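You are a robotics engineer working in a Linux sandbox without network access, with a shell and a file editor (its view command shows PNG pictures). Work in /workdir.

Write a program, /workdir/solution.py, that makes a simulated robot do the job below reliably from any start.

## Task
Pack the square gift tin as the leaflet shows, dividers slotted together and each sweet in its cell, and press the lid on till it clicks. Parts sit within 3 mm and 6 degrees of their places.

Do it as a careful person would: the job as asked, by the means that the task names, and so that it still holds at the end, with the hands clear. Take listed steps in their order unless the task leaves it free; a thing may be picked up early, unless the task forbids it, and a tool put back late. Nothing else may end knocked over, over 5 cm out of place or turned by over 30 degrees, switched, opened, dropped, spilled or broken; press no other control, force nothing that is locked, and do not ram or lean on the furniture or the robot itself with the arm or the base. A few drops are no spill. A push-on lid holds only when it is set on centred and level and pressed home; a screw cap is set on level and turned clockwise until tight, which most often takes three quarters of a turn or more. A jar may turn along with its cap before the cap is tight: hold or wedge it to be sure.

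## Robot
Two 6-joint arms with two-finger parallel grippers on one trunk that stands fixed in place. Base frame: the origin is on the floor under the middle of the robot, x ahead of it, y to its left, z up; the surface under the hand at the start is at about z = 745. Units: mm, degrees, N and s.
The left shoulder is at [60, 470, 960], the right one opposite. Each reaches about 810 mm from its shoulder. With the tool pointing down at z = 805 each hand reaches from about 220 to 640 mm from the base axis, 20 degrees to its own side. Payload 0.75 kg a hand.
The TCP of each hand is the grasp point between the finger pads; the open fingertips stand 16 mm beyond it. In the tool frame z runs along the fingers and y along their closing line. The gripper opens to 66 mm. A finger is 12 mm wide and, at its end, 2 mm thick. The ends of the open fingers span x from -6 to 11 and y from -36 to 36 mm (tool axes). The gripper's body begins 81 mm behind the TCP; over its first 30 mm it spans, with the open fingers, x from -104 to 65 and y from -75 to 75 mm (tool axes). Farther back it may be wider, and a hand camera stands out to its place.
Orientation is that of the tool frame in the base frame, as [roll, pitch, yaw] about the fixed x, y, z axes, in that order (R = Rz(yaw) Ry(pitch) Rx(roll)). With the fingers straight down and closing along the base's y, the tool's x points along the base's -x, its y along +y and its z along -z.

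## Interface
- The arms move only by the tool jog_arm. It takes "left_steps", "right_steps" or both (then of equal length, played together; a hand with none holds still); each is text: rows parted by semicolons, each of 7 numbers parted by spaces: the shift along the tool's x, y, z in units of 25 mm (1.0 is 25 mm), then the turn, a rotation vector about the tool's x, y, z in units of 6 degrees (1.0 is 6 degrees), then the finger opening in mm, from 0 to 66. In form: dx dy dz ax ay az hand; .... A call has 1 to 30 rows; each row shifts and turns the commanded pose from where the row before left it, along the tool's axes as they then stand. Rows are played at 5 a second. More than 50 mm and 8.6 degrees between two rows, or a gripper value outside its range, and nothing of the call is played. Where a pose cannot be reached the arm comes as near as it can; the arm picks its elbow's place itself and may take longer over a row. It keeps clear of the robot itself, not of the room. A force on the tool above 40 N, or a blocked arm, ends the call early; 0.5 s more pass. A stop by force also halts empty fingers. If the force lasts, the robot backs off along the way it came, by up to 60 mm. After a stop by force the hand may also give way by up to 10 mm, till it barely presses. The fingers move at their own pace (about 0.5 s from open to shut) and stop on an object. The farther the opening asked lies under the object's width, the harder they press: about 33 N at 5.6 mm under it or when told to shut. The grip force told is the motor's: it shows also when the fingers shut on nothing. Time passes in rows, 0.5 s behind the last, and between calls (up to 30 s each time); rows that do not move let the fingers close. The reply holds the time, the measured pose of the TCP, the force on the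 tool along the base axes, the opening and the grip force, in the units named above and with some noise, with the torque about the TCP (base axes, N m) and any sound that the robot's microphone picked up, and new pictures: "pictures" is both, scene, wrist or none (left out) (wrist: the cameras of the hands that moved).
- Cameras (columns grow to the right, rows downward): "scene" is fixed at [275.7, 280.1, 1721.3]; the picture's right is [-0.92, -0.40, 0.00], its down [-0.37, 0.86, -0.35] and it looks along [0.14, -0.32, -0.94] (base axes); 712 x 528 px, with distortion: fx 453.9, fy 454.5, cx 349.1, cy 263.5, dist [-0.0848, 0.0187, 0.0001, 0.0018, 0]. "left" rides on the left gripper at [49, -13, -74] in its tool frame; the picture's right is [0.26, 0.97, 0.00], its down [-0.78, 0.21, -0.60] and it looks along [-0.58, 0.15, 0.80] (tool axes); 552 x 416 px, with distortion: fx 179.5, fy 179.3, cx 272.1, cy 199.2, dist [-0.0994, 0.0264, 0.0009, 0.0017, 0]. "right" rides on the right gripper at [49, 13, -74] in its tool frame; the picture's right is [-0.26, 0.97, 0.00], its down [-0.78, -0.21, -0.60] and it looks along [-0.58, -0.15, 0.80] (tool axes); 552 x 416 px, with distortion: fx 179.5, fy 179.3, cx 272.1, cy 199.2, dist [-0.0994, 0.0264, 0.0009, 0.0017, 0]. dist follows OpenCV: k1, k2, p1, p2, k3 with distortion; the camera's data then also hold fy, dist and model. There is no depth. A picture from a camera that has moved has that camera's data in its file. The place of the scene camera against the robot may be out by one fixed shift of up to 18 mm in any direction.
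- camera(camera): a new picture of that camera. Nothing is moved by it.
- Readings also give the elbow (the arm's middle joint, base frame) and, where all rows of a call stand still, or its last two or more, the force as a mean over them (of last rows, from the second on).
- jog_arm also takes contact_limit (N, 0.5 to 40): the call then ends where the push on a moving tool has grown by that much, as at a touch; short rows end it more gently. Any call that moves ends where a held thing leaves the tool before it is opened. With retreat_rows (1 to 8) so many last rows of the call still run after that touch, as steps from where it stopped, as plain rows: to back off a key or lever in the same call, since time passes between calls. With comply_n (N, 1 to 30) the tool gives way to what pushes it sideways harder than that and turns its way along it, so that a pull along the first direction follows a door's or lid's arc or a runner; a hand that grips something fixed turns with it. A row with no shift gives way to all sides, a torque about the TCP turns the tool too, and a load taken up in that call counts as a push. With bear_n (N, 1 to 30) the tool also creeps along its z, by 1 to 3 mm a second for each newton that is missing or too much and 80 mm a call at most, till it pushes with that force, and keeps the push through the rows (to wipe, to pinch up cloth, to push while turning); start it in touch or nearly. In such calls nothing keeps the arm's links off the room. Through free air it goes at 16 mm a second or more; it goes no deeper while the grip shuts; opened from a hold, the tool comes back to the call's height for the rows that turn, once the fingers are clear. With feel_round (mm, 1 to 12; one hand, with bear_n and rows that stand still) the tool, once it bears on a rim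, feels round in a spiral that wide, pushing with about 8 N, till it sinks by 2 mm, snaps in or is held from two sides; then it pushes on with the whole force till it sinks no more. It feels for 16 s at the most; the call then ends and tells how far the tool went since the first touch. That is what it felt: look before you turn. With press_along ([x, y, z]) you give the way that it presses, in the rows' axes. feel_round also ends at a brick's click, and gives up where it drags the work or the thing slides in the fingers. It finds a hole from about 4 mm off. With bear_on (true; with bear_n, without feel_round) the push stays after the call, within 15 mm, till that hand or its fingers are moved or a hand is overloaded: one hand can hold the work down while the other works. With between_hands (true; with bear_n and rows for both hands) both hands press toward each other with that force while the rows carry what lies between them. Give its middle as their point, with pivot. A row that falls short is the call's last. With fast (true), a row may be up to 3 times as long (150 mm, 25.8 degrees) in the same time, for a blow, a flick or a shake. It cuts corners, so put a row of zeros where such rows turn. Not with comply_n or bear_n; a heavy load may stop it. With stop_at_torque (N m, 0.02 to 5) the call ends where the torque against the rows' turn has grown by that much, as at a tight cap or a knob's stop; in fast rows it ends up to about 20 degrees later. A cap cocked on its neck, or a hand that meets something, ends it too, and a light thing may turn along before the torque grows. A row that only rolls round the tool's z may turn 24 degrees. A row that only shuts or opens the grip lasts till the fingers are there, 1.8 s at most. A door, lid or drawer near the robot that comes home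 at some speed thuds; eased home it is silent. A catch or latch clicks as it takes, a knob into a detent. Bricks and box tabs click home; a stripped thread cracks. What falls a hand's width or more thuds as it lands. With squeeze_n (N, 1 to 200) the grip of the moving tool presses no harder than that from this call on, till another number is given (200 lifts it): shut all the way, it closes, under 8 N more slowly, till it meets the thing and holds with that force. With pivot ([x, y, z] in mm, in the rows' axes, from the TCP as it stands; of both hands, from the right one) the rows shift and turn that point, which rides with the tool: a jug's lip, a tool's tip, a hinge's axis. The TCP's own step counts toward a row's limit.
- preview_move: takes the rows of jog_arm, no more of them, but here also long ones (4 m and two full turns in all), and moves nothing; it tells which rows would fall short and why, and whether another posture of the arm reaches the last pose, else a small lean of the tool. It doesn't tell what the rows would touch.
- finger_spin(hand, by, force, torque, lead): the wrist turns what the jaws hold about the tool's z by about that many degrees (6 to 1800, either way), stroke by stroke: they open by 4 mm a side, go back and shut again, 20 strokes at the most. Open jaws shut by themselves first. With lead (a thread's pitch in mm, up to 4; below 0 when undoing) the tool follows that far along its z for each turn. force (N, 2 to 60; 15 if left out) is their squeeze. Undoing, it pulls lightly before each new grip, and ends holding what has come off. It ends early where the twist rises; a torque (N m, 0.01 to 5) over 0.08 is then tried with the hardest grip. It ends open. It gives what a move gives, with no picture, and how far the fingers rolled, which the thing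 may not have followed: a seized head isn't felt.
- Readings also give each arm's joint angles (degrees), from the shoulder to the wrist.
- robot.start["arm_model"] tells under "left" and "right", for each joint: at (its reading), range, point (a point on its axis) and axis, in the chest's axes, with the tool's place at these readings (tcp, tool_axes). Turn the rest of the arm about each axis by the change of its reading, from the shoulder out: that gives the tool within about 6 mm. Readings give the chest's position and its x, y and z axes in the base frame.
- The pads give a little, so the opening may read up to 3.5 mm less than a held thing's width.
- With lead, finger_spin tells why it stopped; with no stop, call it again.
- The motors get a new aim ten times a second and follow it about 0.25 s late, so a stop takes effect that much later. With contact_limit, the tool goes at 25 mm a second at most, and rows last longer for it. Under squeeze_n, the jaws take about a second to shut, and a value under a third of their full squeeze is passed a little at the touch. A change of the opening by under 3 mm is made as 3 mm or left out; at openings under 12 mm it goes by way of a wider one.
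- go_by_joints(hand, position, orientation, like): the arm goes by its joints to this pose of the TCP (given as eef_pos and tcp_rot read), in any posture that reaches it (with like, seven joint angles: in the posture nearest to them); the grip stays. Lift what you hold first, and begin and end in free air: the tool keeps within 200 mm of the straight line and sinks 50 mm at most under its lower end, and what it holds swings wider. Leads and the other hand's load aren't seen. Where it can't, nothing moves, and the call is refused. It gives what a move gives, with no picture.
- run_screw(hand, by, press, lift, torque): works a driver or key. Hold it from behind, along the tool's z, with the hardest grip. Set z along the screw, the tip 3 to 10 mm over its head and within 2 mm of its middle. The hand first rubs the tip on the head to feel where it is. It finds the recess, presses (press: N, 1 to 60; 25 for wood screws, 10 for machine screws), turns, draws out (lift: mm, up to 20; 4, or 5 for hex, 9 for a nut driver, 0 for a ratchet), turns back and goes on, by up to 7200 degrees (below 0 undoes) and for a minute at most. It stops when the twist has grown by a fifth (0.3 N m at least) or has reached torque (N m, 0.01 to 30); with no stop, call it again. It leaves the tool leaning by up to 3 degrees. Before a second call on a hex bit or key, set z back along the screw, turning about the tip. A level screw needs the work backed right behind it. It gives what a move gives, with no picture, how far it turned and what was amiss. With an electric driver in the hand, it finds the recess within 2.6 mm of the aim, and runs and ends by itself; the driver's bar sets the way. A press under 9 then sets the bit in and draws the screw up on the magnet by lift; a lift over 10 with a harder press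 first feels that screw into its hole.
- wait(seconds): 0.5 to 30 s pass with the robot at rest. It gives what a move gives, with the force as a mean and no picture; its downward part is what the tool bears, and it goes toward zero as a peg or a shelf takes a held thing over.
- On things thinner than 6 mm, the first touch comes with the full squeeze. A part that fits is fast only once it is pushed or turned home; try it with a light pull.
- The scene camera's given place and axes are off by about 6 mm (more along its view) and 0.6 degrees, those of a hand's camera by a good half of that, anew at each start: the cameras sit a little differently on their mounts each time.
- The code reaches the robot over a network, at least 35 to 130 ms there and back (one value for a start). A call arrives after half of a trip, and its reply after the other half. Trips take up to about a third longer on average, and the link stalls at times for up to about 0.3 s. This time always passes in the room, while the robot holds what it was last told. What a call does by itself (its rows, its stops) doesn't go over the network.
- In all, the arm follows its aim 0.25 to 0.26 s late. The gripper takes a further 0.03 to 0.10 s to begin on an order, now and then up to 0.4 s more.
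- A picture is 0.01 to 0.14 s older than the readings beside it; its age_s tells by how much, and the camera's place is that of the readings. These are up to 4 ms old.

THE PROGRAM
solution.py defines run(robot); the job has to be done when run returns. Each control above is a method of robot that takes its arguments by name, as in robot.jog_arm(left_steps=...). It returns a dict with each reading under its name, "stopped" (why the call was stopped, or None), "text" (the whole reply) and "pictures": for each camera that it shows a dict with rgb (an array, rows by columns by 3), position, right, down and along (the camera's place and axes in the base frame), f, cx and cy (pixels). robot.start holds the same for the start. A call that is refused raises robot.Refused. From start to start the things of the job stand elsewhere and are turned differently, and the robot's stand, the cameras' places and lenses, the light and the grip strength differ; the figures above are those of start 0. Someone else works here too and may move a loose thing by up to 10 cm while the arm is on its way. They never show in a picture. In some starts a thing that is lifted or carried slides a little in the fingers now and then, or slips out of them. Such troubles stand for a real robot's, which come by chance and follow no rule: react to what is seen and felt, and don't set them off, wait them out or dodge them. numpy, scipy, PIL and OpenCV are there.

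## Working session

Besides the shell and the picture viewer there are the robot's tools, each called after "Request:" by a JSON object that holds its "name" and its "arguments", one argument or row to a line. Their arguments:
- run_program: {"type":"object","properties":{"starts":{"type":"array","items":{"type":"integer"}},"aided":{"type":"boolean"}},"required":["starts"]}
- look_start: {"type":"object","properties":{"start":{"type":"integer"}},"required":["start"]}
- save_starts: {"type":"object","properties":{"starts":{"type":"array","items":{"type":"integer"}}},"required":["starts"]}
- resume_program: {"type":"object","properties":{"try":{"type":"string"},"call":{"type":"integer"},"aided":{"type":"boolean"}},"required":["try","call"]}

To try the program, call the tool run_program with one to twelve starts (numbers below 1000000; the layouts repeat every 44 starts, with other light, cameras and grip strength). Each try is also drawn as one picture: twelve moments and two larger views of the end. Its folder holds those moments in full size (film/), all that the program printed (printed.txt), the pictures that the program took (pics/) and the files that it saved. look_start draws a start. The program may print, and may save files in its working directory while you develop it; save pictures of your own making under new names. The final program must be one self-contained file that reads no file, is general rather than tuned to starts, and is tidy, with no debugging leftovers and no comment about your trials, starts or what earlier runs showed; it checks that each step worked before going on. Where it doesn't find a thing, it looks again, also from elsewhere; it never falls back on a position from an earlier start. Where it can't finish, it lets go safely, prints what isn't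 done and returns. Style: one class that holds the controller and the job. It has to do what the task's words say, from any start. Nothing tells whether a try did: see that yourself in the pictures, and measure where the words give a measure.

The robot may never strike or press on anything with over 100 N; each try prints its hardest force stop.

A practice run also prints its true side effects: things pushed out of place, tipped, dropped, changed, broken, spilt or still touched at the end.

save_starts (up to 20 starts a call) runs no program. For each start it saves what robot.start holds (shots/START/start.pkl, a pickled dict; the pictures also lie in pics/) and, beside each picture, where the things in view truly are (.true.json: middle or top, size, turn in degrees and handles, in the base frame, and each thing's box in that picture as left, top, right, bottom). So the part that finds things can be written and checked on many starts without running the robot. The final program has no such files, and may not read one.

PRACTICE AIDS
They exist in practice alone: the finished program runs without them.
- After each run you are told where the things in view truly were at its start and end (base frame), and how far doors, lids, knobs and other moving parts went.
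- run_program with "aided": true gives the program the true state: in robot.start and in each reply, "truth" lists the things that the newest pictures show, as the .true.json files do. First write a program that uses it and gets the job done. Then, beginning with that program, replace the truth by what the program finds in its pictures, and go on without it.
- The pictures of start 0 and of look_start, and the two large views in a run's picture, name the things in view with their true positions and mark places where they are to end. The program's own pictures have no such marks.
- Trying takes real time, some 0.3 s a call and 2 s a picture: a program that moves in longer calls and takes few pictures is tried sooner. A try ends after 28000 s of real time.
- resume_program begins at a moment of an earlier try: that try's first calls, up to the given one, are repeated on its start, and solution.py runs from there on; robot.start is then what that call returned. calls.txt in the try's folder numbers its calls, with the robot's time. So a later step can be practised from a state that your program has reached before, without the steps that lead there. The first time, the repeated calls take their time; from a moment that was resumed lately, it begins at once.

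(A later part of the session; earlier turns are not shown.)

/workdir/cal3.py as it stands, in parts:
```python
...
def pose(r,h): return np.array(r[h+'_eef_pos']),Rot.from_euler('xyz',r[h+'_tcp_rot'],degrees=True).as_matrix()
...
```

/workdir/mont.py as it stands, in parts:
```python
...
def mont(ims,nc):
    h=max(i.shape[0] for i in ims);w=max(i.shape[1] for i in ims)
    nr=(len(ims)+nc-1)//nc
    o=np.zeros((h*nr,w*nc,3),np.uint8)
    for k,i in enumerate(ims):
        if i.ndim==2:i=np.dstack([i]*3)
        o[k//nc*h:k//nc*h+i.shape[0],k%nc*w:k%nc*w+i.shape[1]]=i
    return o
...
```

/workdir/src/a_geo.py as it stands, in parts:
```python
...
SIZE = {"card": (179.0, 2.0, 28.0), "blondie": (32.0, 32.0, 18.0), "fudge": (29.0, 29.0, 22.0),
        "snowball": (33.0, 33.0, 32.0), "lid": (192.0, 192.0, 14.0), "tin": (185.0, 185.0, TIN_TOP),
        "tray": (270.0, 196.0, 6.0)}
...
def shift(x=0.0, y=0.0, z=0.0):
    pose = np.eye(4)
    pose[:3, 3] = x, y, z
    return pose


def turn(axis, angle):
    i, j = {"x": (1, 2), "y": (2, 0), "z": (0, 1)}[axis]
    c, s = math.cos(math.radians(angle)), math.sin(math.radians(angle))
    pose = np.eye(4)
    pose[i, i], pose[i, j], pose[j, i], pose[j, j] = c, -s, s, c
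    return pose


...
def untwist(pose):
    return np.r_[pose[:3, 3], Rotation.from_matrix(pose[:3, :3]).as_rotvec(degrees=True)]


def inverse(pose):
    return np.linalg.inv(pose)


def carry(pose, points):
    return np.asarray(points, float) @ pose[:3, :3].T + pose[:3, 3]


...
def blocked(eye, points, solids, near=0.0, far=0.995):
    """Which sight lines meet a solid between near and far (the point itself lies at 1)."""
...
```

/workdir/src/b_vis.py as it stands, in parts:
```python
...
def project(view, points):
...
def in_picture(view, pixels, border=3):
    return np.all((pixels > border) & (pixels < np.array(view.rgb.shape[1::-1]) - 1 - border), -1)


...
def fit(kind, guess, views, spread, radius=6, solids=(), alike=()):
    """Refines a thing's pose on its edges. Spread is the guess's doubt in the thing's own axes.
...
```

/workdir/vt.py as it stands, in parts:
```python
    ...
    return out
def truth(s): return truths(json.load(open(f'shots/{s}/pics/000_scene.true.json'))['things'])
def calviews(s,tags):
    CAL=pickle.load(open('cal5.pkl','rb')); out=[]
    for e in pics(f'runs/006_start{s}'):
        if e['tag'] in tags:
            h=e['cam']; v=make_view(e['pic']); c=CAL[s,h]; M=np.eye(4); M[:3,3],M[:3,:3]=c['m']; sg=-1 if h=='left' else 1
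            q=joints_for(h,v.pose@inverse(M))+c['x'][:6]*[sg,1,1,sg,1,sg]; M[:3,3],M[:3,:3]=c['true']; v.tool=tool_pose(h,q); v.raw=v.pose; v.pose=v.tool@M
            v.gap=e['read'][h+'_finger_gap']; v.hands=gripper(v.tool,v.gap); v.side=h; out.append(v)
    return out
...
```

```bash
cd /workdir && cat exp/base.py && cat exp/e4.py && cat dv.py mont.py sh.py
```

```text
import numpy as np, pickle, time, os
from scipy.spatial.transform import Rotation as Rot
def down(yaw=0,pitch=0,roll=0):
    return Rot.from_euler('z',yaw,degrees=True).as_matrix()@Rot.from_euler('y',pitch,degrees=True).as_matrix()@Rot.from_euler('x',roll,degrees=True).as_matrix()@np.diag([-1.,1,-1])
class B:
    def __init__(s,robot):
        s.r=robot; s.last=robot.start; s.log=[('start',{},robot.start,None)]
        s.cmd={h:s.pose(h) for h in('left','right')}
        s.grip={h:66 for h in s.cmd}
    def pose(s,h):
        return np.array(s.last[h+'_eef_pos'],float),Rot.from_euler('xyz',s.last[h+'_tcp_rot'],degrees=True).as_matrix()
    def call(s,name,tag='',**k):
        t=time.time()
        r=getattr(s.r,name)(**k)
        if 'left_eef_pos' in r: s.last=r
        s.log.append((tag or name,k,r,{h:(c[0].copy(),c[1].copy()) for h,c in s.cmd.items()}))
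        s.dt=time.time()-t
        return r
    def rows(s,h,p,R,step=30,ang=7,grip=None,hold=0):
        p0,R0=s.cmd[h]; p=np.array(p,float)
        if grip is not None: s.grip[h]=grip
        w=Rot.from_matrix(R0.T@R).as_rotvec()
        n=int(max(1,np.ceil(np.linalg.norm(p-p0)/step-1e-6),np.ceil(np.degrees(np.linalg.norm(w))/ang)))
        out=[]
        for i in range(n):
            Ri=R0@Rot.from_rotvec(w*i/n).as_matrix()
            out.append([*(Ri.T@(p-p0)/n/25),*(np.degrees(w)/n/6),s.grip[h]])
        out+=[[0]*6+[s.grip[h]]]*hold
        s.cmd[h]=(p,R)
        return out
    def go(s,h,p,R=None,tag='',step=30,grip=None,hold=0,quiet=False,**k):
        if R is None:R=s.cmd[h][1]
        rows=s.rows(h,p,R,step=step,grip=grip,hold=hold)
        while rows:
            c,rows=rows[:30],rows[30:]
            r=s.call('jog_arm',tag,**{h+'_steps':';'.join(' '.join('%.5f'%v for v in x) for x in c)},**k)
        if not quiet: s.show(h,tag)
        return r
    def rel(s,h,d,**k): return s.go(h,s.cmd[h][0]+np.array(d,float),**k)
    def show(s,h,tag=''):
        p,R=s.pose(h); c,Rc=s.cmd[h]; r=s.last
        print('%-10s'%tag,h[0],'t%.1f'%r['time'],'cmd',c.round(1),'err',(p-c).round(1),np.degrees(Rot.from_matrix(R@Rc.T).as_rotvec()).round(1),'F',r[h+'_wrist_force'],'gap',r[h+'_finger_gap'],r[h+'_grip_force'],r['stopped'] or '','%.1fs'%s.dt)
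    def pic(s,c,tag=''):
        return s.call('camera',tag,camera=c)
    def save(s):
        pickle.dump(s.log,open('log.pkl','wb'))
def run(robot):
    b=B(robot)
    try: main(b)
    finally: b.save()
def Rz(a): return Rot.from_euler('z',a,degrees=True).as_matrix()
def Ry(a): return Rot.from_euler('y',a,degrees=True).as_matrix()
SG={'left':-1,'right':1}
L1=np.hypot(59.55,300);A1=np.degrees(np.arctan2(59.55,300));L2=299.8;L3=199.7
def fk(h,q):
    s=SG[h]; A=Rz(s*q[0]); F=A@Ry(q[1]+q[2]); R=F@Rz(s*q[3])@Ry(q[4])@Rz(s*q[5])
    return np.array([60,-s*470,960.])+L1*(A@Ry(q[1]+A1))[:,2]+L2*F[:,2]+L3*R[:,2],R
def ik(h,p,R):
    s=SG[h]; w=np.array(p)-L3*R[:,2]-[60,-s*470,960.]
    a=np.degrees(np.arctan2(w[1],w[0])); d=np.linalg.norm(w)
    e=np.arccos(np.clip((d*d-L1*L1-L2*L2)/2/L1/L2,-1,1))
    u=np.degrees(np.arctan2(np.hypot(w[0],w[1]),w[2])-np.arctan2(L2*np.sin(e),L1+L2*np.cos(e)))
    M=(Rz(a)@Ry(u+np.degrees(e))).T@R
    return np.array([s*a,u-A1,np.degrees(e)+A1,s*np.degrees(np.arctan2(M[1,2],M[0,2])),np.degrees(np.arccos(M[2,2])),s*np.degrees(np.arctan2(M[2,1],-M[2,0]))])
def reach(h,p,R): return np.linalg.norm(np.array(p)-L3*R[:,2]-[60,-SG[h]*470,960.])
def goq(b,h,q,tag='',grip=None,hold=0,quiet=True,step=40):
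    if grip is not None:b.grip[h]=grip
    q0=ik(h,*b.cmd[h]); n=1
    while True:
        P=[b.cmd[h]]+[fk(h,q0+(q-q0)*(i+1)/n) for i in range(n)]
        rows=np.array([[*(a[1].T@(c[0]-a[0])/25),*(np.degrees(Rot.from_matrix(a[1].T@c[1]).as_rotvec())/6),b.grip[h]] for a,c in zip(P,P[1:])])
        if np.linalg.norm(rows[:,:3],axis=1).max()*25<step and np.linalg.norm(rows[:,3:6],axis=1).max()*6<8.4: break
        n+=1
    rows=list(rows)+[[0]*6+[b.grip[h]]]*hold; b.cmd[h]=P[-1]
    while rows:
        c,rows=rows[:30],rows[30:]
        r=b.call('jog_arm',tag,**{h+'_steps':';'.join(' '.join('%.5f'%v for v in x) for x in c)})
        bad=[(k,v) for k,v in r.items() if 'out of reach' in k]
        if bad or r['stopped']: raise RuntimeError(str(bad)+str(r['stopped']))
    if not quiet:b.show(h,tag)
def gop(b,h,p,R,**k): goq(b,h,ik(h,p,R),**k)
def truth(b,name):
    return [t for t in b.r.start['truth'] if name in t['name']]
def main(b):
    np.set_printoptions(suppress=True,linewidth=200,precision=2)
    L='left'; rng=np.random.default_rng(0)
    def rep(tag,qt):
        p,R=b.pose(L); pt,Rt=fk(L,qt); print('%-6s'%tag,'%.1f'%b.last['time'],p-pt,ik(L,p,R)-qt,b.last['left_wrist_force'],'%.1f'%b.dt)
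    for h,p in(('right',[330,-400,1000]),(L,[340,150,1000])):
        r=b.call('go_by_joints',hand=h,position=p,orientation=[180,0,180]); b.cmd[h]=(np.array(p,float),down(0)); b.show(h)
    print([k for k in r if k not in b.r.start])
    q=ik(L,[420,60,850],down(-20)); goq(b,L,q); rep('arr',q)
    for i in range(6): b.call('wait',seconds=.5); rep('wait',q)
    for i in range(3): b.call('wait',seconds=3); rep('wait3',q)
    for i in range(4): goq(b,L,q); rep('zero',q)
    lag=np.array([.08,.8,.42,.28,.27,.22]); bias=np.array([0,-1.2,-.1,0,0,0])
    for k in range(5):
        p,R=fk(L,q); q=ik(L,p+rng.normal(size=3)*(2 if k%2 else 8),R)
        for it in range(4):
            e=q-ik(L,*b.pose(L))
            if it: bias+=.5*e
            goq(b,L,q+bias+np.clip(e*5,-lag,lag),hold=1); rep('it%d'%it,q)
        goq(b,L,q+bias,hold=1); rep('rest',q); b.call('wait',seconds=2); rep('wait',q); print(bias)
    b.rel(L,[0,0,100],quiet=True)
import sys,pickle,cv2,numpy as np
from mont import mont
np.set_printoptions(suppress=True,linewidth=200,precision=2)
def pics(run):
    L=pickle.load(open(run+'/log.pkl','rb')); out=[]; last=L[0][2]
    for i,(t,k,r,_) in enumerate(L):
        if 'left_eef_pos' in r: last=r
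        for c,p in (r.get('pictures') or {}).items():
            if i: out.append(dict(i=i,tag=t,cam=c,pic=p,read=last,truth=r.get('truth')))
    return out
def crop(p,x0,y0,x1,y1,s=5,inter=cv2.INTER_NEAREST):
    return cv2.resize(p['pic']['rgb'][y0:y1,x0:x1,::-1],None,fx=s,fy=s,interpolation=inter)
def proj(p,X,C=None,R=None):
    if C is None: C=np.array(p['position'],float); R=np.array([p['right'],p['down'],p['along']],float).T
    c=(np.asarray(X,float)-C)@R; x=c[...,0]/c[...,2]; y=c[...,1]/c[...,2]; k1,k2,p1,p2,k3=p['dist']; r=x*x+y*y; g=1+r*(k1+r*k2)
    return np.stack([p['f']*(x*g+2*p1*x*y+p2*(r+2*x*x))+p['cx'],p['fy']*(y*g+p1*(r+2*y*y)+2*p2*x*y)+p['cy']],-1)
import pickle,cv2,numpy as np,json,os,sys
def mont(ims,nc):
    h=max(i.shape[0] for i in ims);w=max(i.shape[1] for i in ims)
    nr=(len(ims)+nc-1)//nc
    o=np.zeros((h*nr,w*nc,3),np.uint8)
    for k,i in enumerate(ims):
        if i.ndim==2:i=np.dstack([i]*3)
        o[k//nc*h:k//nc*h+i.shape[0],k%nc*w:k%nc*w+i.shape[1]]=i
    return o
if __name__=='__main__':
  for j in range(3):
    ims=[]
    for s in range(j*6+2,j*6+8):
        d=pickle.load(open(f'shots/{s}/start.pkl','rb'))
        im=d['pictures']['scene']['rgb'][:,:,::-1].copy()
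        cv2.putText(im,str(s),(10,30),0,1,(255,255,0),2)
        ims.append(im)
    cv2.imwrite(f'v/m{j}.png',mont(ims,3))
import sys,pickle,cv2
from mont import mont
# usage: sh.py run out ncols scale idx...
L=pickle.load(open(sys.argv[1]+'/log.pkl','rb'))
P=[(i,t,c,p) for i,(t,k,r,_) in enumerate(L) for c,p in (r.get('pictures') or {}).items() if i]
if len(sys.argv)==2: print([(n,t,c[0]) for n,(i,t,c,p) in enumerate(P)]); sys.exit()
ims=[];sc=float(sys.argv[4])
for n in sys.argv[5:]:
    i,t,c,p=P[int(n)]; im=cv2.resize(p['rgb'][:,:,::-1],None,fx=sc,fy=sc,interpolation=cv2.INTER_CUBIC); cv2.putText(im,f'{n} {t}',(5,20),0,.6,(255,255,0),2); ims.append(im)
cv2.imwrite('v/'+sys.argv[2]+'.png',mont(ims,int(sys.argv[3])))
```

View /workdir/start0/pics/000_scene.png

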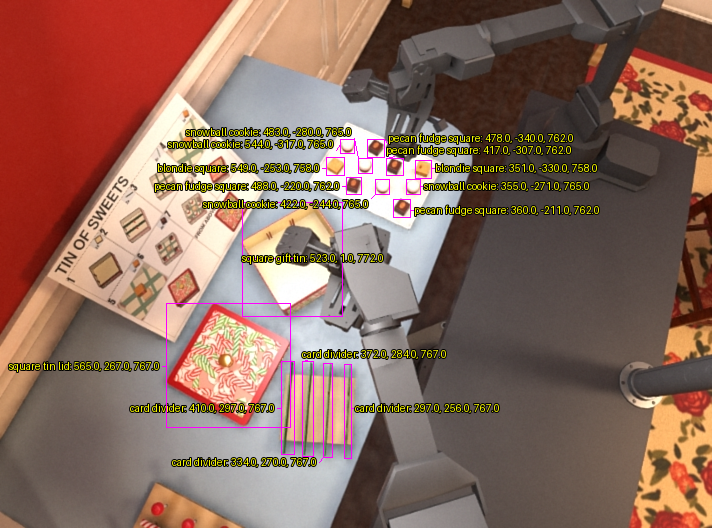

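```bash
cd /workdir && python sh.py runs/005_start0; python sh.py runs/006_start31; cat shots/0/pics/000_scene.true.json | head -c 2500; python -c "
import pickle
d=pickle.load(open('shots/0/start.pkl','rb'))
print([k for k in d]); print({k:v for k,v in d['pictures']['left'].items() if k!='rgb'}); print(d['arm_model']['left'])
"; cat cal5.py
```

```text
[(0, 'tin900', 'l'), (1, 'rack', 'l'), (2, 'rack2', 'l'), (3, 'rack3', 'l'), (4, 'lid', 'l'), (5, 'lid2', 'l'), (6, 'tray', 'r'), (7, 'tray2', 'r'), (8, 'g45', 'r'), (9, 'g30', 'r'), (10, 'g15', 'r'), (11, 'g0', 'r'), (12, 'scene', 's'), (13, 'tin850', 'l'), (14, 'g45', 'l'), (15, 'g30', 'l'), (16, 'g15', 'l'), (17, 'g0', 'l'), (18, 'wall', 'l'), (19, 'wall', 'l'), (20, 'pinch', 'l'), (21, 'drag', 'l'), (22, 'tin', 'l'), (23, 'tin', 'l'), (24, 'tin', 'l')]
[(0, 'scene', 's'), (1, 'tin', 'l'), (2, 'tin', 'l'), (3, 'tin', 'l'), (4, 'tin', 'l'), (5, 'tin', 'l'), (6, 'tin', 'l'), (7, 'tin', 'l'), (8, 'tin', 'l'), (9, 'tin', 'l'), (10, 'tin', 'l'), (11, 'tin', 'l'), (12, 'tin', 'l'), (13, 'tin', 'l'), (14, 'tin', 'l'), (15, 'tin', 'l'), (16, 'tin', 'l'), (17, 'tin', 'l'), (18, 'tin', 'l'), (19, 'tin', 'l'), (20, 'tin', 'l'), (21, 'tin', 'l'), (22, 'tin', 'l'), (23, 'tin', 'l'), (24, 'tin', 'l'), (25, 'tin', 'l'), (26, 'tin', 'l'), (27, 'stair', 'l'), (28, 'stair', 'l'), (29, 'stair', 'l'), (30, 'stair', 'l'), (31, 'stair', 'l'), (32, 'stair', 'l'), (33, 'stair', 'l'), (34, 'stair', 'l'), (35, 'stair', 'l'), (36, 'stair', 'l'), (37, 'stair', 'l'), (38, 'stair', 'l'), (39, 'stair', 'l'), (40, 'stair', 'l'), (41, 'stair', 'l'), (42, 'rack', 'l'), (43, 'rack', 'l'), (44, 'rack', 'l'), (45, 'rack', 'l'), (46, 'rack', 'l'), (47, 'rack', 'l'), (48, 'rack', 'l'), (49, 'rack', 'l'), (50, 'lid', 'l'), (51, 'lid', 'l'), (52, 'lid', 'l'),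 (53, 'lid', 'l'), (54, 'lid', 'l'), (55, 'tin', 'r'), (56, 'tin', 'r'), (57, 'tin', 'r'), (58, 'tin', 'r'), (59, 'tin', 'r'), (60, 'tin', 'r'), (61, 'tin', 'r'), (62, 'tin', 'r'), (63, 'tin', 'r'), (64, 'tin', 'r'), (65, 'tin', 'r'), (66, 'tin', 'r'), (67, 'tin', 'r'), (68, 'tin', 'r'), (69, 'tin', 'r'), (70, 'tin', 'r'), (71, 'tin', 'r'), (72, 'tin', 'r'), (73, 'tin', 'r'), (74, 'tin', 'r'), (75, 'tin', 'r'), (76, 'tin', 'r'), (77, 'tin', 'r'), (78, 'tin', 'r'), (79, 'tin', 'r'), (80, 'tin', 'r'), (81, 'stair', 'r'), (82, 'stair', 'r'), (83, 'stair', 'r'), (84, 'stair', 'r'), (85, 'stair', 'r'), (86, 'stair', 'r'), (87, 'stair', 'r'), (88, 'stair', 'r'), (89, 'stair', 'r'), (90, 'stair', 'r'), (91, 'stair', 'r'), (92, 'stair', 'r'), (93, 'stair', 'r'), (94, 'stair', 'r'), (95, 'stair', 'r'), (96, 'tray', 'r'), (97, 'tray', 'r'), (98, 'tray', 'r'), (99, 'tray', 'r'), (100, 'tray', 'r'), (101, 'tray', 'r'), (102, 'tray', 'r'), (103, 'tray', 'r'), (104, 'tray', 'r'), (105, 'tray', 'r'), (106, 'tray', 'r'), (107, 'tray', 'r')]
{"time_s": 0.0, "things": [{"name": "square gift tin", "centre": [523.0, 1.0, 772.0], "size": [186.0, 186.0, 54.0], "yaw": -34.0, "tilt": 0, "foot_top_z": [745.0, 799.0], "box": [242, 202, 342, 316]}, {"name": "card divider", "centre": [297.0, 256.0, 767.0], "size": [179.0, 2.0, 28.0], "yaw": -70.0, "tilt": 0, "foot_top_z": [753.0, 781.0], "box": [344, 364, 351, 458]}, {"name": "card divider", "centre": [334.0, 270.0, 767.0], "size": [179.0, 2.0, 28.0], "yaw": -70.0, "tilt": 0, "foot_top_z": [753.0, 781.0], "box": [323, 363, 332, 457]}, {"name": "card divider", "centre": [372.0, 284.0, 767.0], "size": [179.0, 2.0, 28.0], "yaw": -70.0, "tilt": 180, "foot_top_z": [753.0, 781.0], "box": [302, 361, 313, 456]}, {"name": "card divider", "centre": [410.0, 297.0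, 767.0], "size": [179.0, 2.0, 28.0], "yaw": -70.0, "tilt": 180, "foot_top_z": [753.0, 781.0], "box": [281, 361, 294, 454]}, {"name": "pecan fudge square", "centre": [360.0, -211.0, 762.0], "size": [29.0, 29.0, 26.0], "yaw": -101.0, "tilt": 0, "foot_top_z": [749.0, 775.0], "box": [393, 199, 410, 217]}, {"name": "pecan fudge square", "centre": [417.0, -307.0, 762.0], "size": [29.0, 29.0, 26.0], "yaw": -94.0, "tilt": 0, "foot_top_z": [749.0, 775.0], "box": [386, 158, 403, 175]}, {"name": "pecan fudge square", "centre": [488.0, -220.0, 762.0], "size": [29.0, 29.0, 26.0], "yaw": -87.0, "tilt": 0, "foot_top_z": [749.0, 775.0], "box": [346, 177, 361, 194]}, {"name": "pecan fudge square", "centre": [478.0, -340.0, 762.0], "size": [29.0, 29.0, 26.0], "yaw": -101.0, "tilt": 0, "foot_top_z": [749.0, 775.0], "box": [367, 139, 384, 157]}, {"name": "snowball cookie", "centre": [355.0, -271.0, 765.0], "size": [34.0, 34.0, 32.0], "yaw": -94.0, "tilt": 0, "foot_top_z": [749.0, 781.0], "box": [406, 179, 420, 194]}, {"name": "snowball cookie", "centre": [422.0, -244.0, 765.0], "size": [34.0, 34.0, 32.0], "yaw": -87.0, "tilt": 0, "foot_top_z": [749.0, 781.0], "box": [375, 179, 389, 194]}, {"name": "snowball cookie", "centre": [483.0, -280.0, 765.0], "size": [34.0, 34.0, 32.0], "yaw": -101.0, "tilt": 0, "foot_top_z": [749.0, 781.0], "box": [358, 158, 372, 173]}, {"name": "snowball cookie", "centre": [544.0, -317.0, 765.0], "size": [34.0, 34.0, 32.0], "yaw": -94.0, "tilt": 0, "foot_top_z": [749.0, 781.0], "box": [340, 139, 354, 153]}, {"name": "blondie square", "centre": [351.0, -330.0, 758.0], "size": [32.0, 32.0, 18.0], "yaw": -87.0, "tilt": 0, "foot_top_z": [749.0, 767.0], "box": [415, 160, 431, 178]}, {"name": "blondie squa['stopped', 'text', 'time', 'left_eef_pos', 'left_tcp_rot', 'left_wrist_force',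 'left_wrist_torque', 'left_finger_gap', 'left_grip_force', 'left_joint angles', 'left_elbow', 'right_eef_pos', 'right_tcp_rot', 'right_wrist_force', 'right_wrist_torque', 'right_finger_gap', 'right_grip_force', 'right_joint angles', 'right_elbow', 'chest position', 'chest axes', 'pictures', 'arm_model']
{'position': array([ 290.5,   83.6, 1104.8]), 'right': array([-0.2509,  0.9679,  0.0156]), 'down': array([0.7811, 0.1929, 0.5938]), 'along': array([ 0.5718,  0.1612, -0.8045]), 'f': 179.5, 'cx': 272.1, 'cy': 199.2, 'fy': 179.3, 'dist': array([-0.0994,  0.0264,  0.0009,  0.0017,  0.    ]), 'model': 'radial', 'age_s': 0.038}
{'at': [53.13, 22.27, 0.0, 64.55, -0.06, 94.16, 52.83], 'range': [[-175.0, 175.0], [-104.0, 70.0], [0.0, 0.0], [2.0, 178.0], [-175.0, 175.0], [-105.0, 126.0], [-175.0, 175.0]], 'point': [[60.0, 470.0, -48.0], [60.0, 470.0, 0.0], [60.0, 470.0, 0.0], [161.3, 335.0, 255.1], [281.1, 175.2, 266.2], [341.0, 95.3, 271.7], [340.0, 96.8, 167.0]], 'axis': [[0.0, 0.0, -1.0], [0.8, 0.5999, 0.0], [0.0, 0.0, 0.0], [0.8, 0.5999, 0.0], [-0.599, 0.7988, -0.0555], [0.8, 0.6, 0.0011], [0.0094, -0.0143, 0.9999]], 'slides': [False, False, False, False, False, False, False], 'tcp': [339.2, 98.2, 72.0], 'tool_axes': [[-1.0, 0.0044, 0.0086], [0.0045, 0.9999, 0.0142], [-0.0086, 0.0143, -0.9999]]}
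from cal1 import *
A=pickle.load(open('cal3.pkl','rb'))
def resid(E,h,x):
    out=[]; mc,mR=upd(*E[0]['m'],x[6:12]); Q=Rz(x[14])
    for e in E:
        p,R=fk(h,e['q3']+x[:6]); Rt=Q@e['Rw']@mR.T; pt=e['o']+Q@(e['Cw']-e['o'])+[x[12],x[13],x[15]]-Rt@mc
        out.append(np.r_[pt-p,np.degrees(Rot.from_matrix(Rt@R.T).as_rotvec())])
    return np.array(out)
CAL={}
for s in(31,16,4):
  for h in SG:
    E=[e for e in A if e['s']==s and e['cam']==h]; T=[]
    for e in E:
        p,R=fk(h,e['q']); C,Rc=campose(e['pic']); T.append(np.r_[R.T@(C-p),np.degrees(Rot.from_matrix(R.T@Rc).as_rotvec())])
    m=np.median(T,0); Rm=Rot.from_rotvec(np.radians(m[3:])).as_matrix()
    for e in E:
        C,Rc=campose(e['pic']); R=Rc@Rm.T; e['q3']=ik(h,C-R@m[:3],R); e['m']=(m[:3],Rm)
    E=[e for e in E if e['med']<.15]; sd=np.array([3]*6+[3]*3+[.4]*3+[.3]*4); x=np.zeros(16); W=np.array([.3,.3,.3,.1,.1,.1])
    for it in range(9):
        r=(resid(E,h,x)/W); w=np.repeat(1/(1+(r**2).mean(1)/(4 if it>2 else 300)),6); r=r.ravel()
        if it<3: J=np.array([((resid(E,h,x+1e-3*d)/W).ravel()-r)/1e-3 for d in np.eye(16)]).T
        N=J.T@(J*w[:,None])+np.diag(sd**-2.); x-=np.linalg.solve(N,J.T@(w*r)+x/sd**2)
    print(s,h,'given',m,np.std(T,0),'\n   res',1.48*np.median(abs(resid(E,h,x)),0),'off',x[:6],'mount',x[6:12],'tin',x[12:])
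    CAL[s,h]=dict(x=x,m=(m[:3],Rm),true=upd(m[:3],Rm,x[6:12]),o=E[0]['o']+[x[12],x[13],x[15]],Q=Rz(x[14])@E[0]['Q'])
pickle.dump(CAL,open('cal5.pkl','wb'))
```

```bash
cd /workdir && python sh.py runs/005_start0 a 3 1.2 0 2 3 5 7 20
```

```text
(no output)
```

View /workdir/v/a.png

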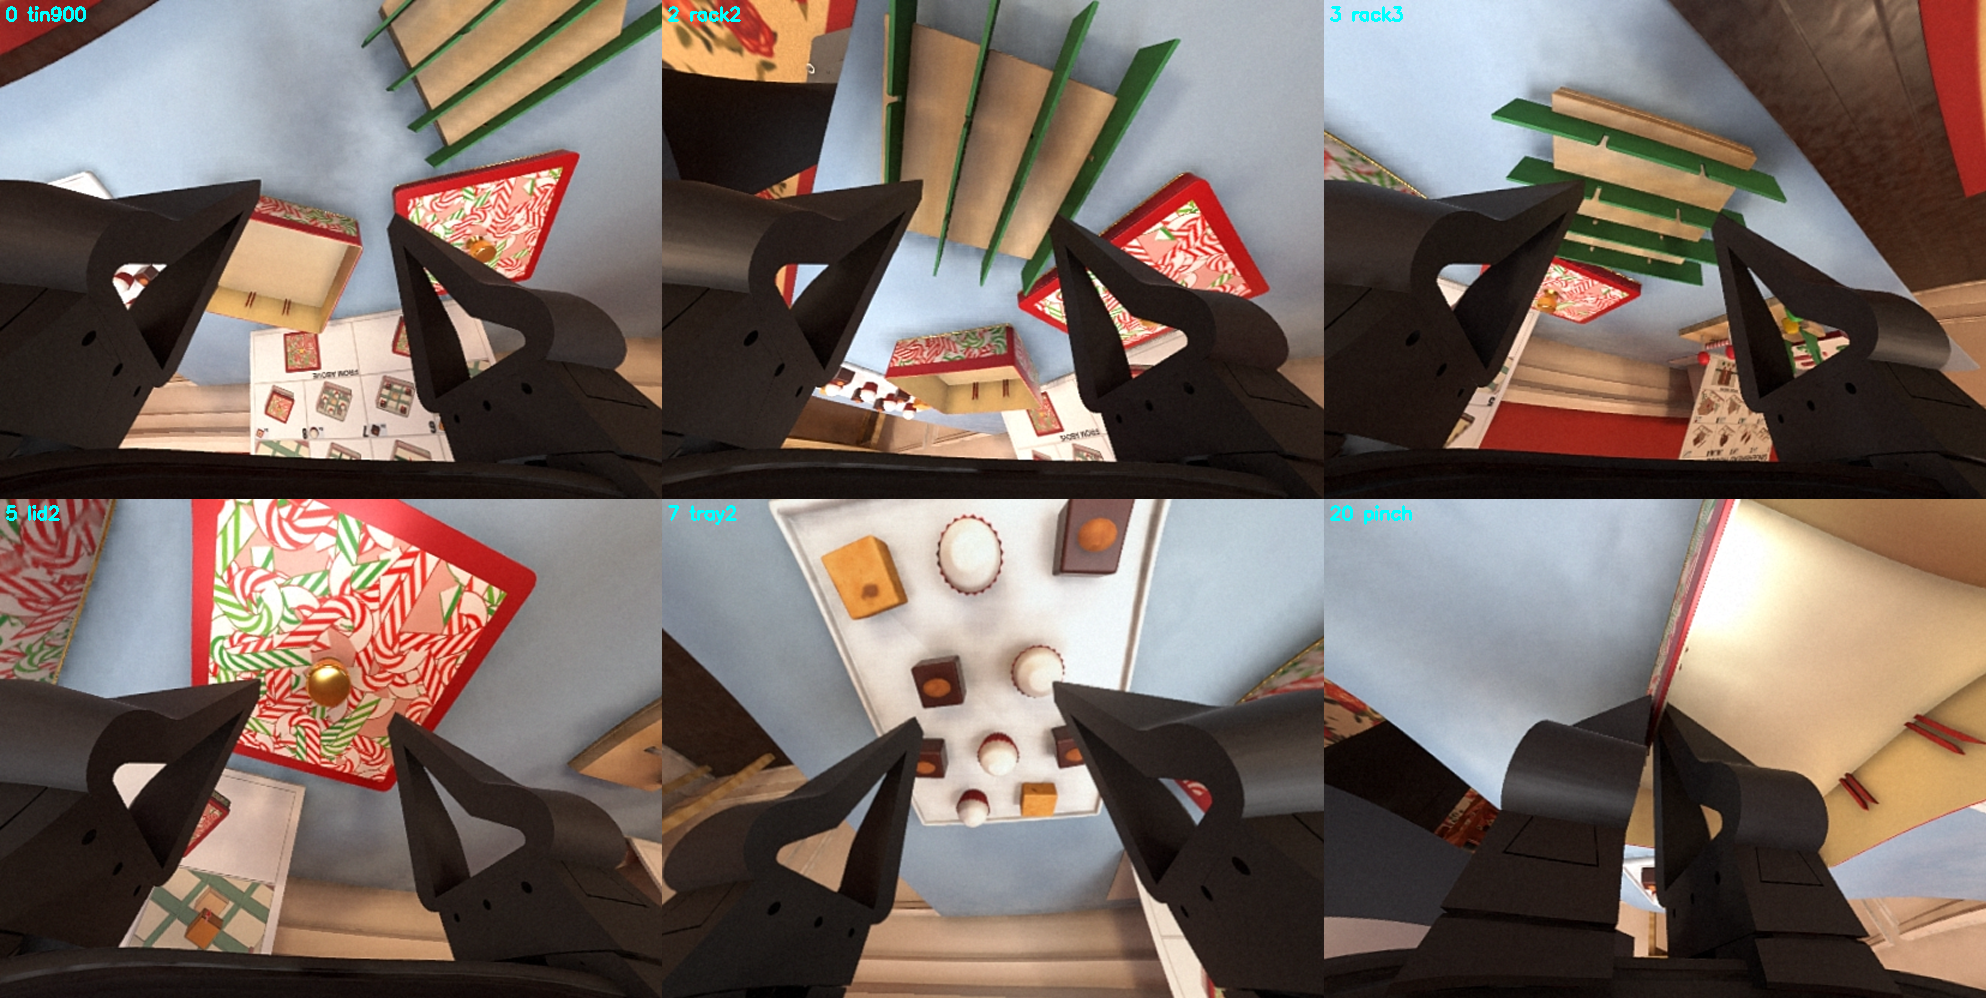

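```bash
cd /workdir && cat > lay.py <<'E'
from vt import *
import os
ims=[]
for s in range(32):
    if not os.path.exists(f'shots/{s}/pics/000_scene.true.json'): continue
    th=json.load(open(f'shots/{s}/pics/000_scene.true.json'))['things']
    for c in('left','right'):
        f=f'shots/{s}/pics/000_{c}.true.json'
        if os.path.exists(f): th+=json.load(open(f))['things']
    im=np.full((260,480,3),255,np.uint8); P=lambda p:(int(240-p[1]/2.8),int(330-p[0]/2.8))
    for t in th:
        if 'size' not in t: continue
        p=shift(*t['centre'])@turn('z',t.get('yaw',0)); a,b,_=np.array(t['size'])/2
        cv2.polylines(im,[np.array([P(x) for x in carry(p,[(a,b,0),(a,-b,0),(-a,-b,0),(-a,b,0)])])],True,(0,0,255) if 'lid' in t['name'] else (0,0,0))
        if 'gift' in t['name']: cv2.line(im,P(carry(p,[-90,0,0])),P(carry(p,[90,0,0])),(0,160,0))
    for sg in(1,-1):
        for r in(596,670): cv2.circle(im,P((60,sg*470)),int(r/2.8),(255,150,0))
    cv2.putText(im,str(s),(5,20),0,.6,(0,0,0),2); im[0]=0;im[:,0]=0; ims.append(im)
cv2.imwrite('v/a.png',mont(ims,4))
E
python lay.py
```

```text
(no output)
```

View /workdir/v/a.png

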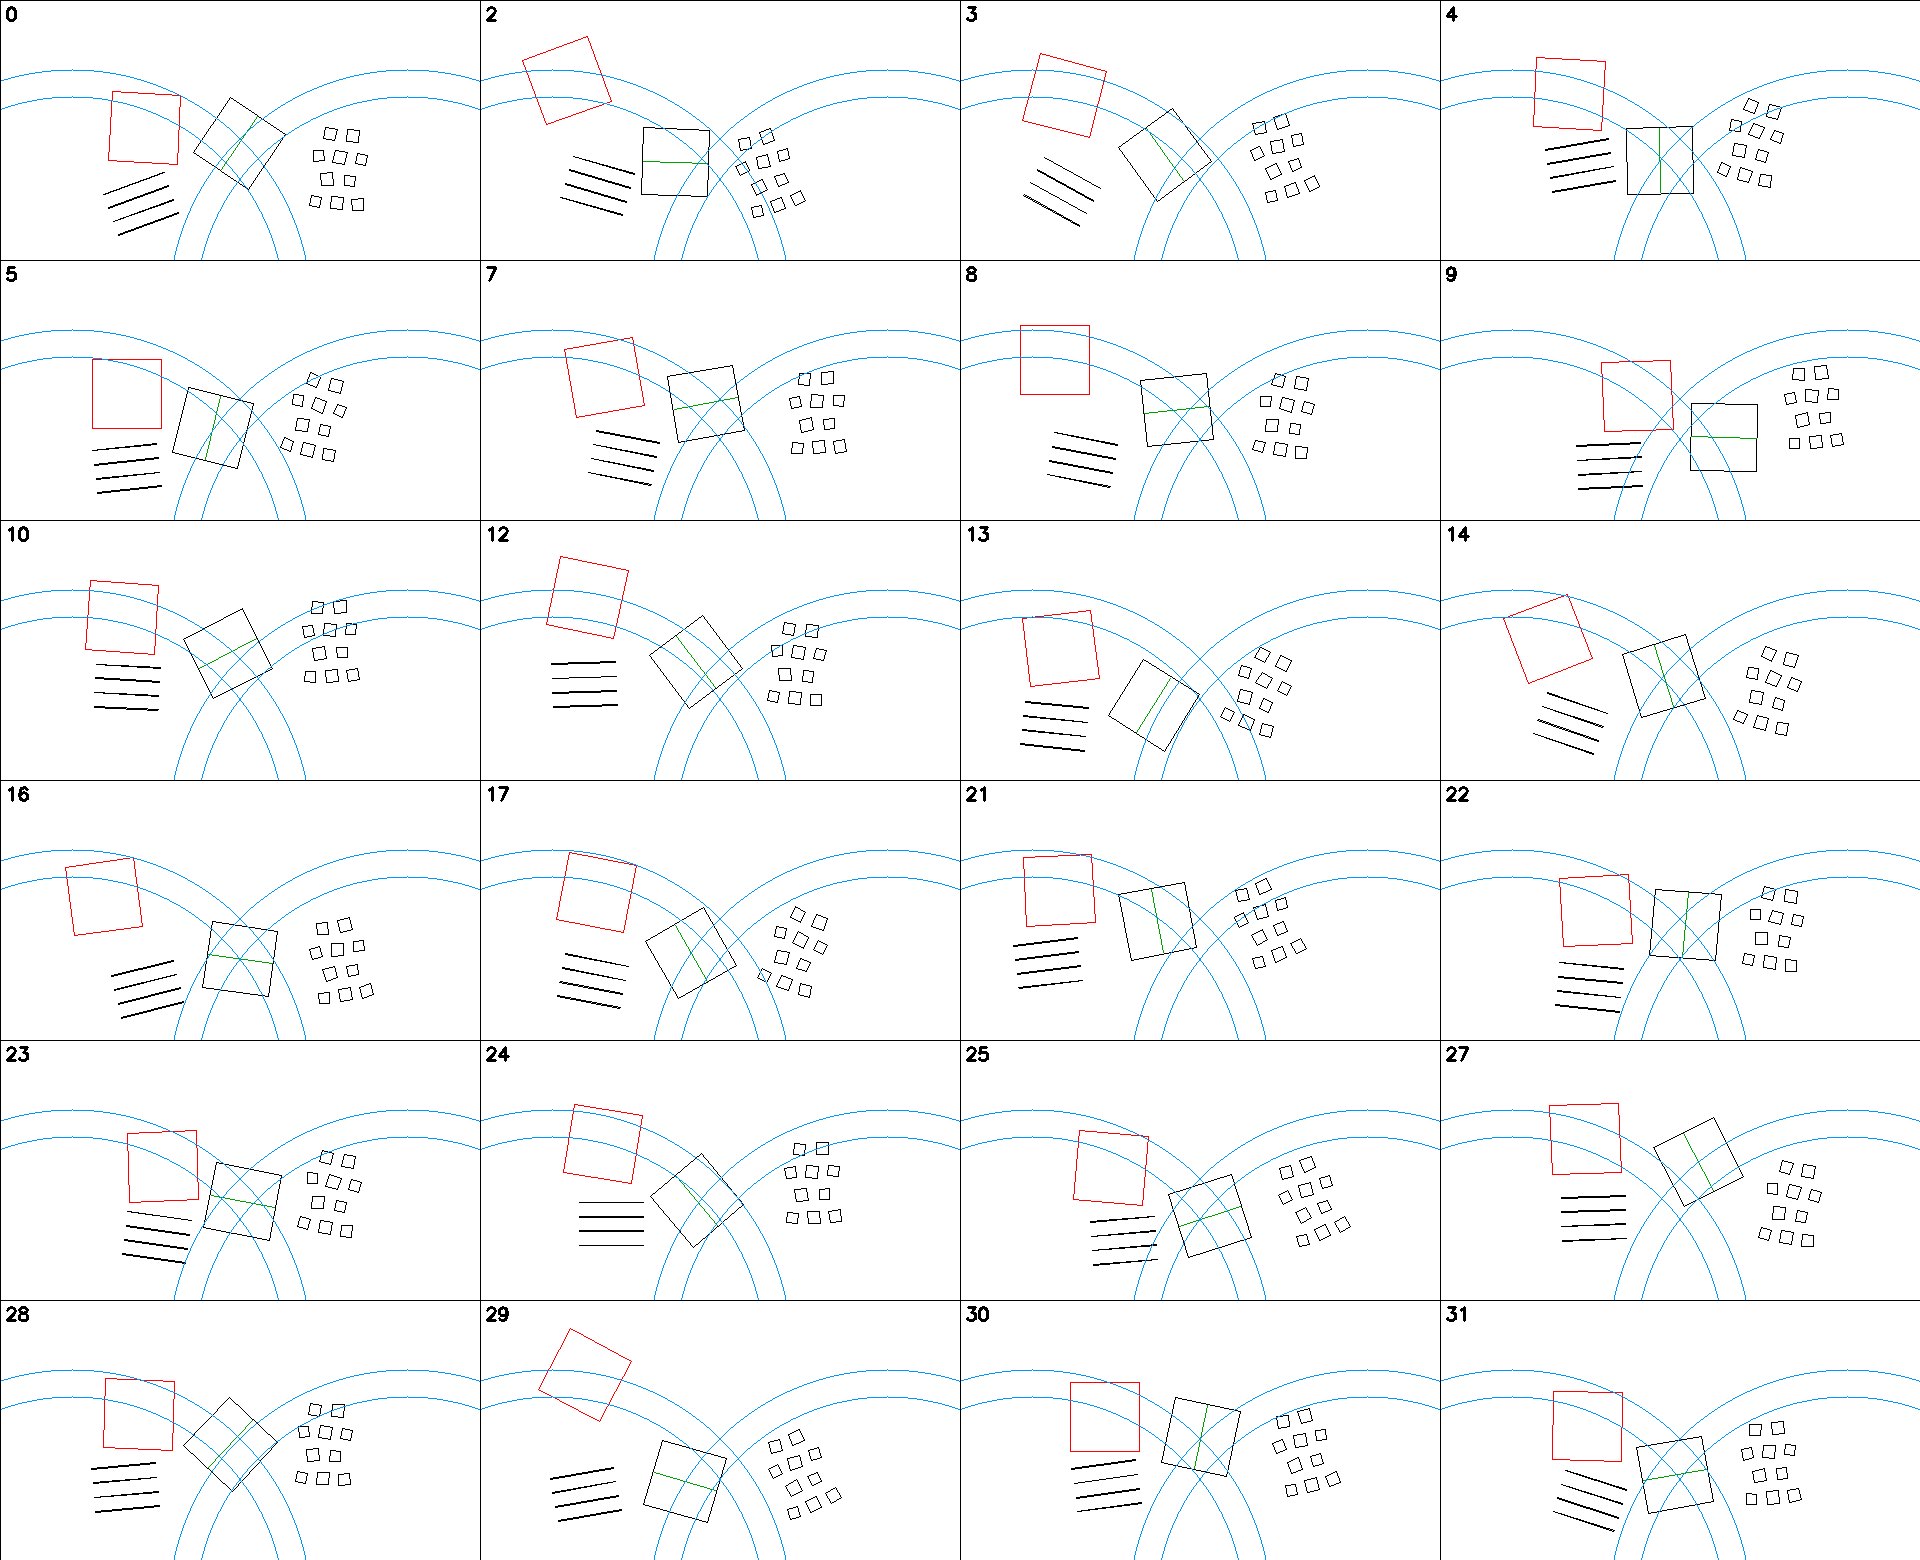

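```bash
cd /workdir && cat >> vt.py <<'E'

def rect(v,pose,xr,yr,res=4,grid=10):
    xs=np.arange(xr[0],xr[1],1/res);ys=np.arange(yr[1],yr[0],-1/res)
    G=np.stack(np.meshgrid(xs,ys,[0]),-1)[:,:,0]
    im=cv2.remap(v.rgb,project(v,carry(pose,G)).astype(np.float32),None,cv2.INTER_CUBIC).clip(0,255).astype(np.uint8)[:,:,::-1].copy()
    if grid:
        for x in range(-300,300,grid):
            for y in range(-300,300,grid):
                cv2.circle(im,(int(round((x-xr[0])*res)),int(round((yr[1]-y)*res))),2 if x==0 or y==0 else 1,(255,255,0),-1)
    return im
E
cat > t2.py <<'E'
from vt import *
import vt
ims=[]
for s in(31,16,4):
    T=truth(s); V=calviews(s,('lid','rack','tin')); V=[v for v in V if v.side=='left' and np.linalg.norm(v.pose[:3,3]-T['lid'][0][:3,3])<330]
    p=T['lid'][0]
    if s==31:
      for half,top,pr in [(96,14,85),(96,16,85),(96,17,85),(96,18,85),(96.5,17,85),(96.5,17,84),(96.5,17,86),(96.5,17,87),(95.5,17,85)]:
        SIZE['lid']=(2*half,2*half,top); vt.LID_PRINT=pr
        f=fit('lid',p,V,[4,4,2,.5,.5,2],8); print(s,len(V),half,top,pr,untwist(inverse(p)@f.pose),f.count,round(f.share,2),np.trace(f.information[:3,:3]).round())
    SIZE['lid']=(192,192,17); vt.LID_PRINT=85
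    f=fit('lid',p,V,[4,4,2,.5,.5,2],8)
    if s==31: ims0=[rect(v,f.pose@shift(z=17),(-110,110),(-110,110),3) for v in V[-3:]]
    V=calviews(s,('lid','rack','tin','stair')); c=[]
    for v in V:
        e=carry(inverse(f.pose),v.pose[:3,3])-[0,0,32]; K=carry(f.pose,[[0,0,32],[0,0,17],[0,0,44]])
        if v.side=='left' and in_picture(v,project(v,K),20).all() and not blocked(v.pose[:3,3],K,v.hands).any() and np.linalg.norm(e)<330:
            c.append((np.degrees(np.arctan2(e[2],np.hypot(*e[:2]))),rect(v,f.pose@turn('z',np.degrees(np.arctan2(e[1],e[0]))+90)@turn('x',90),(-27.5,27.5),(0,55),6)))
    c.sort(key=lambda x:x[0]); print([round(x[0]) for x in c[:2]]); ims+=[x[1] for x in c[:2]]
cv2.imwrite('v/a.png',np.vstack([mont(ims0,3),mont(ims,6)]))
E
python t2.py
```

```text
31 24 96 14 85 [-1.3   0.18  2.59 -0.09 -0.66  0.21] 1743.0 0.63 1932.0
31 24 96 16 85 [-0.89  0.51  0.71 -0.28 -0.5   0.09] 1819.0 0.66 1831.0
31 24 96 17 85 [-0.81  0.81 -0.32 -0.34 -0.47 -0.04] 1876.0 0.68 1797.0
31 24 96 18 85 [-0.81  0.92 -1.34 -0.37 -0.47 -0.01] 1856.0 0.67 1830.0
31 24 96.5 17 85 [-0.88  1.01 -0.74 -0.43 -0.44  0.09] 1951.0 0.71 1958.0
31 24 96.5 17 84 [-0.69  0.65 -0.58 -0.18 -0.29  0.14] 2174.0 0.79 2807.0
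31 24 96.5 17 86 [-0.61  1.34 -0.87 -0.67 -0.28  0.13] 1698.0 0.61 1639.0
31 24 96.5 17 87 [-1.68  1.25 -0.48 -0.98 -1.13 -0.49] 1345.0 0.49 1382.0
31 24 95.5 17 85 [-1.19  0.44  0.   -0.27 -0.62 -0.05] 1705.0 0.62 1730.0
[22, 22]
[39, 55]
[41, 54]
```

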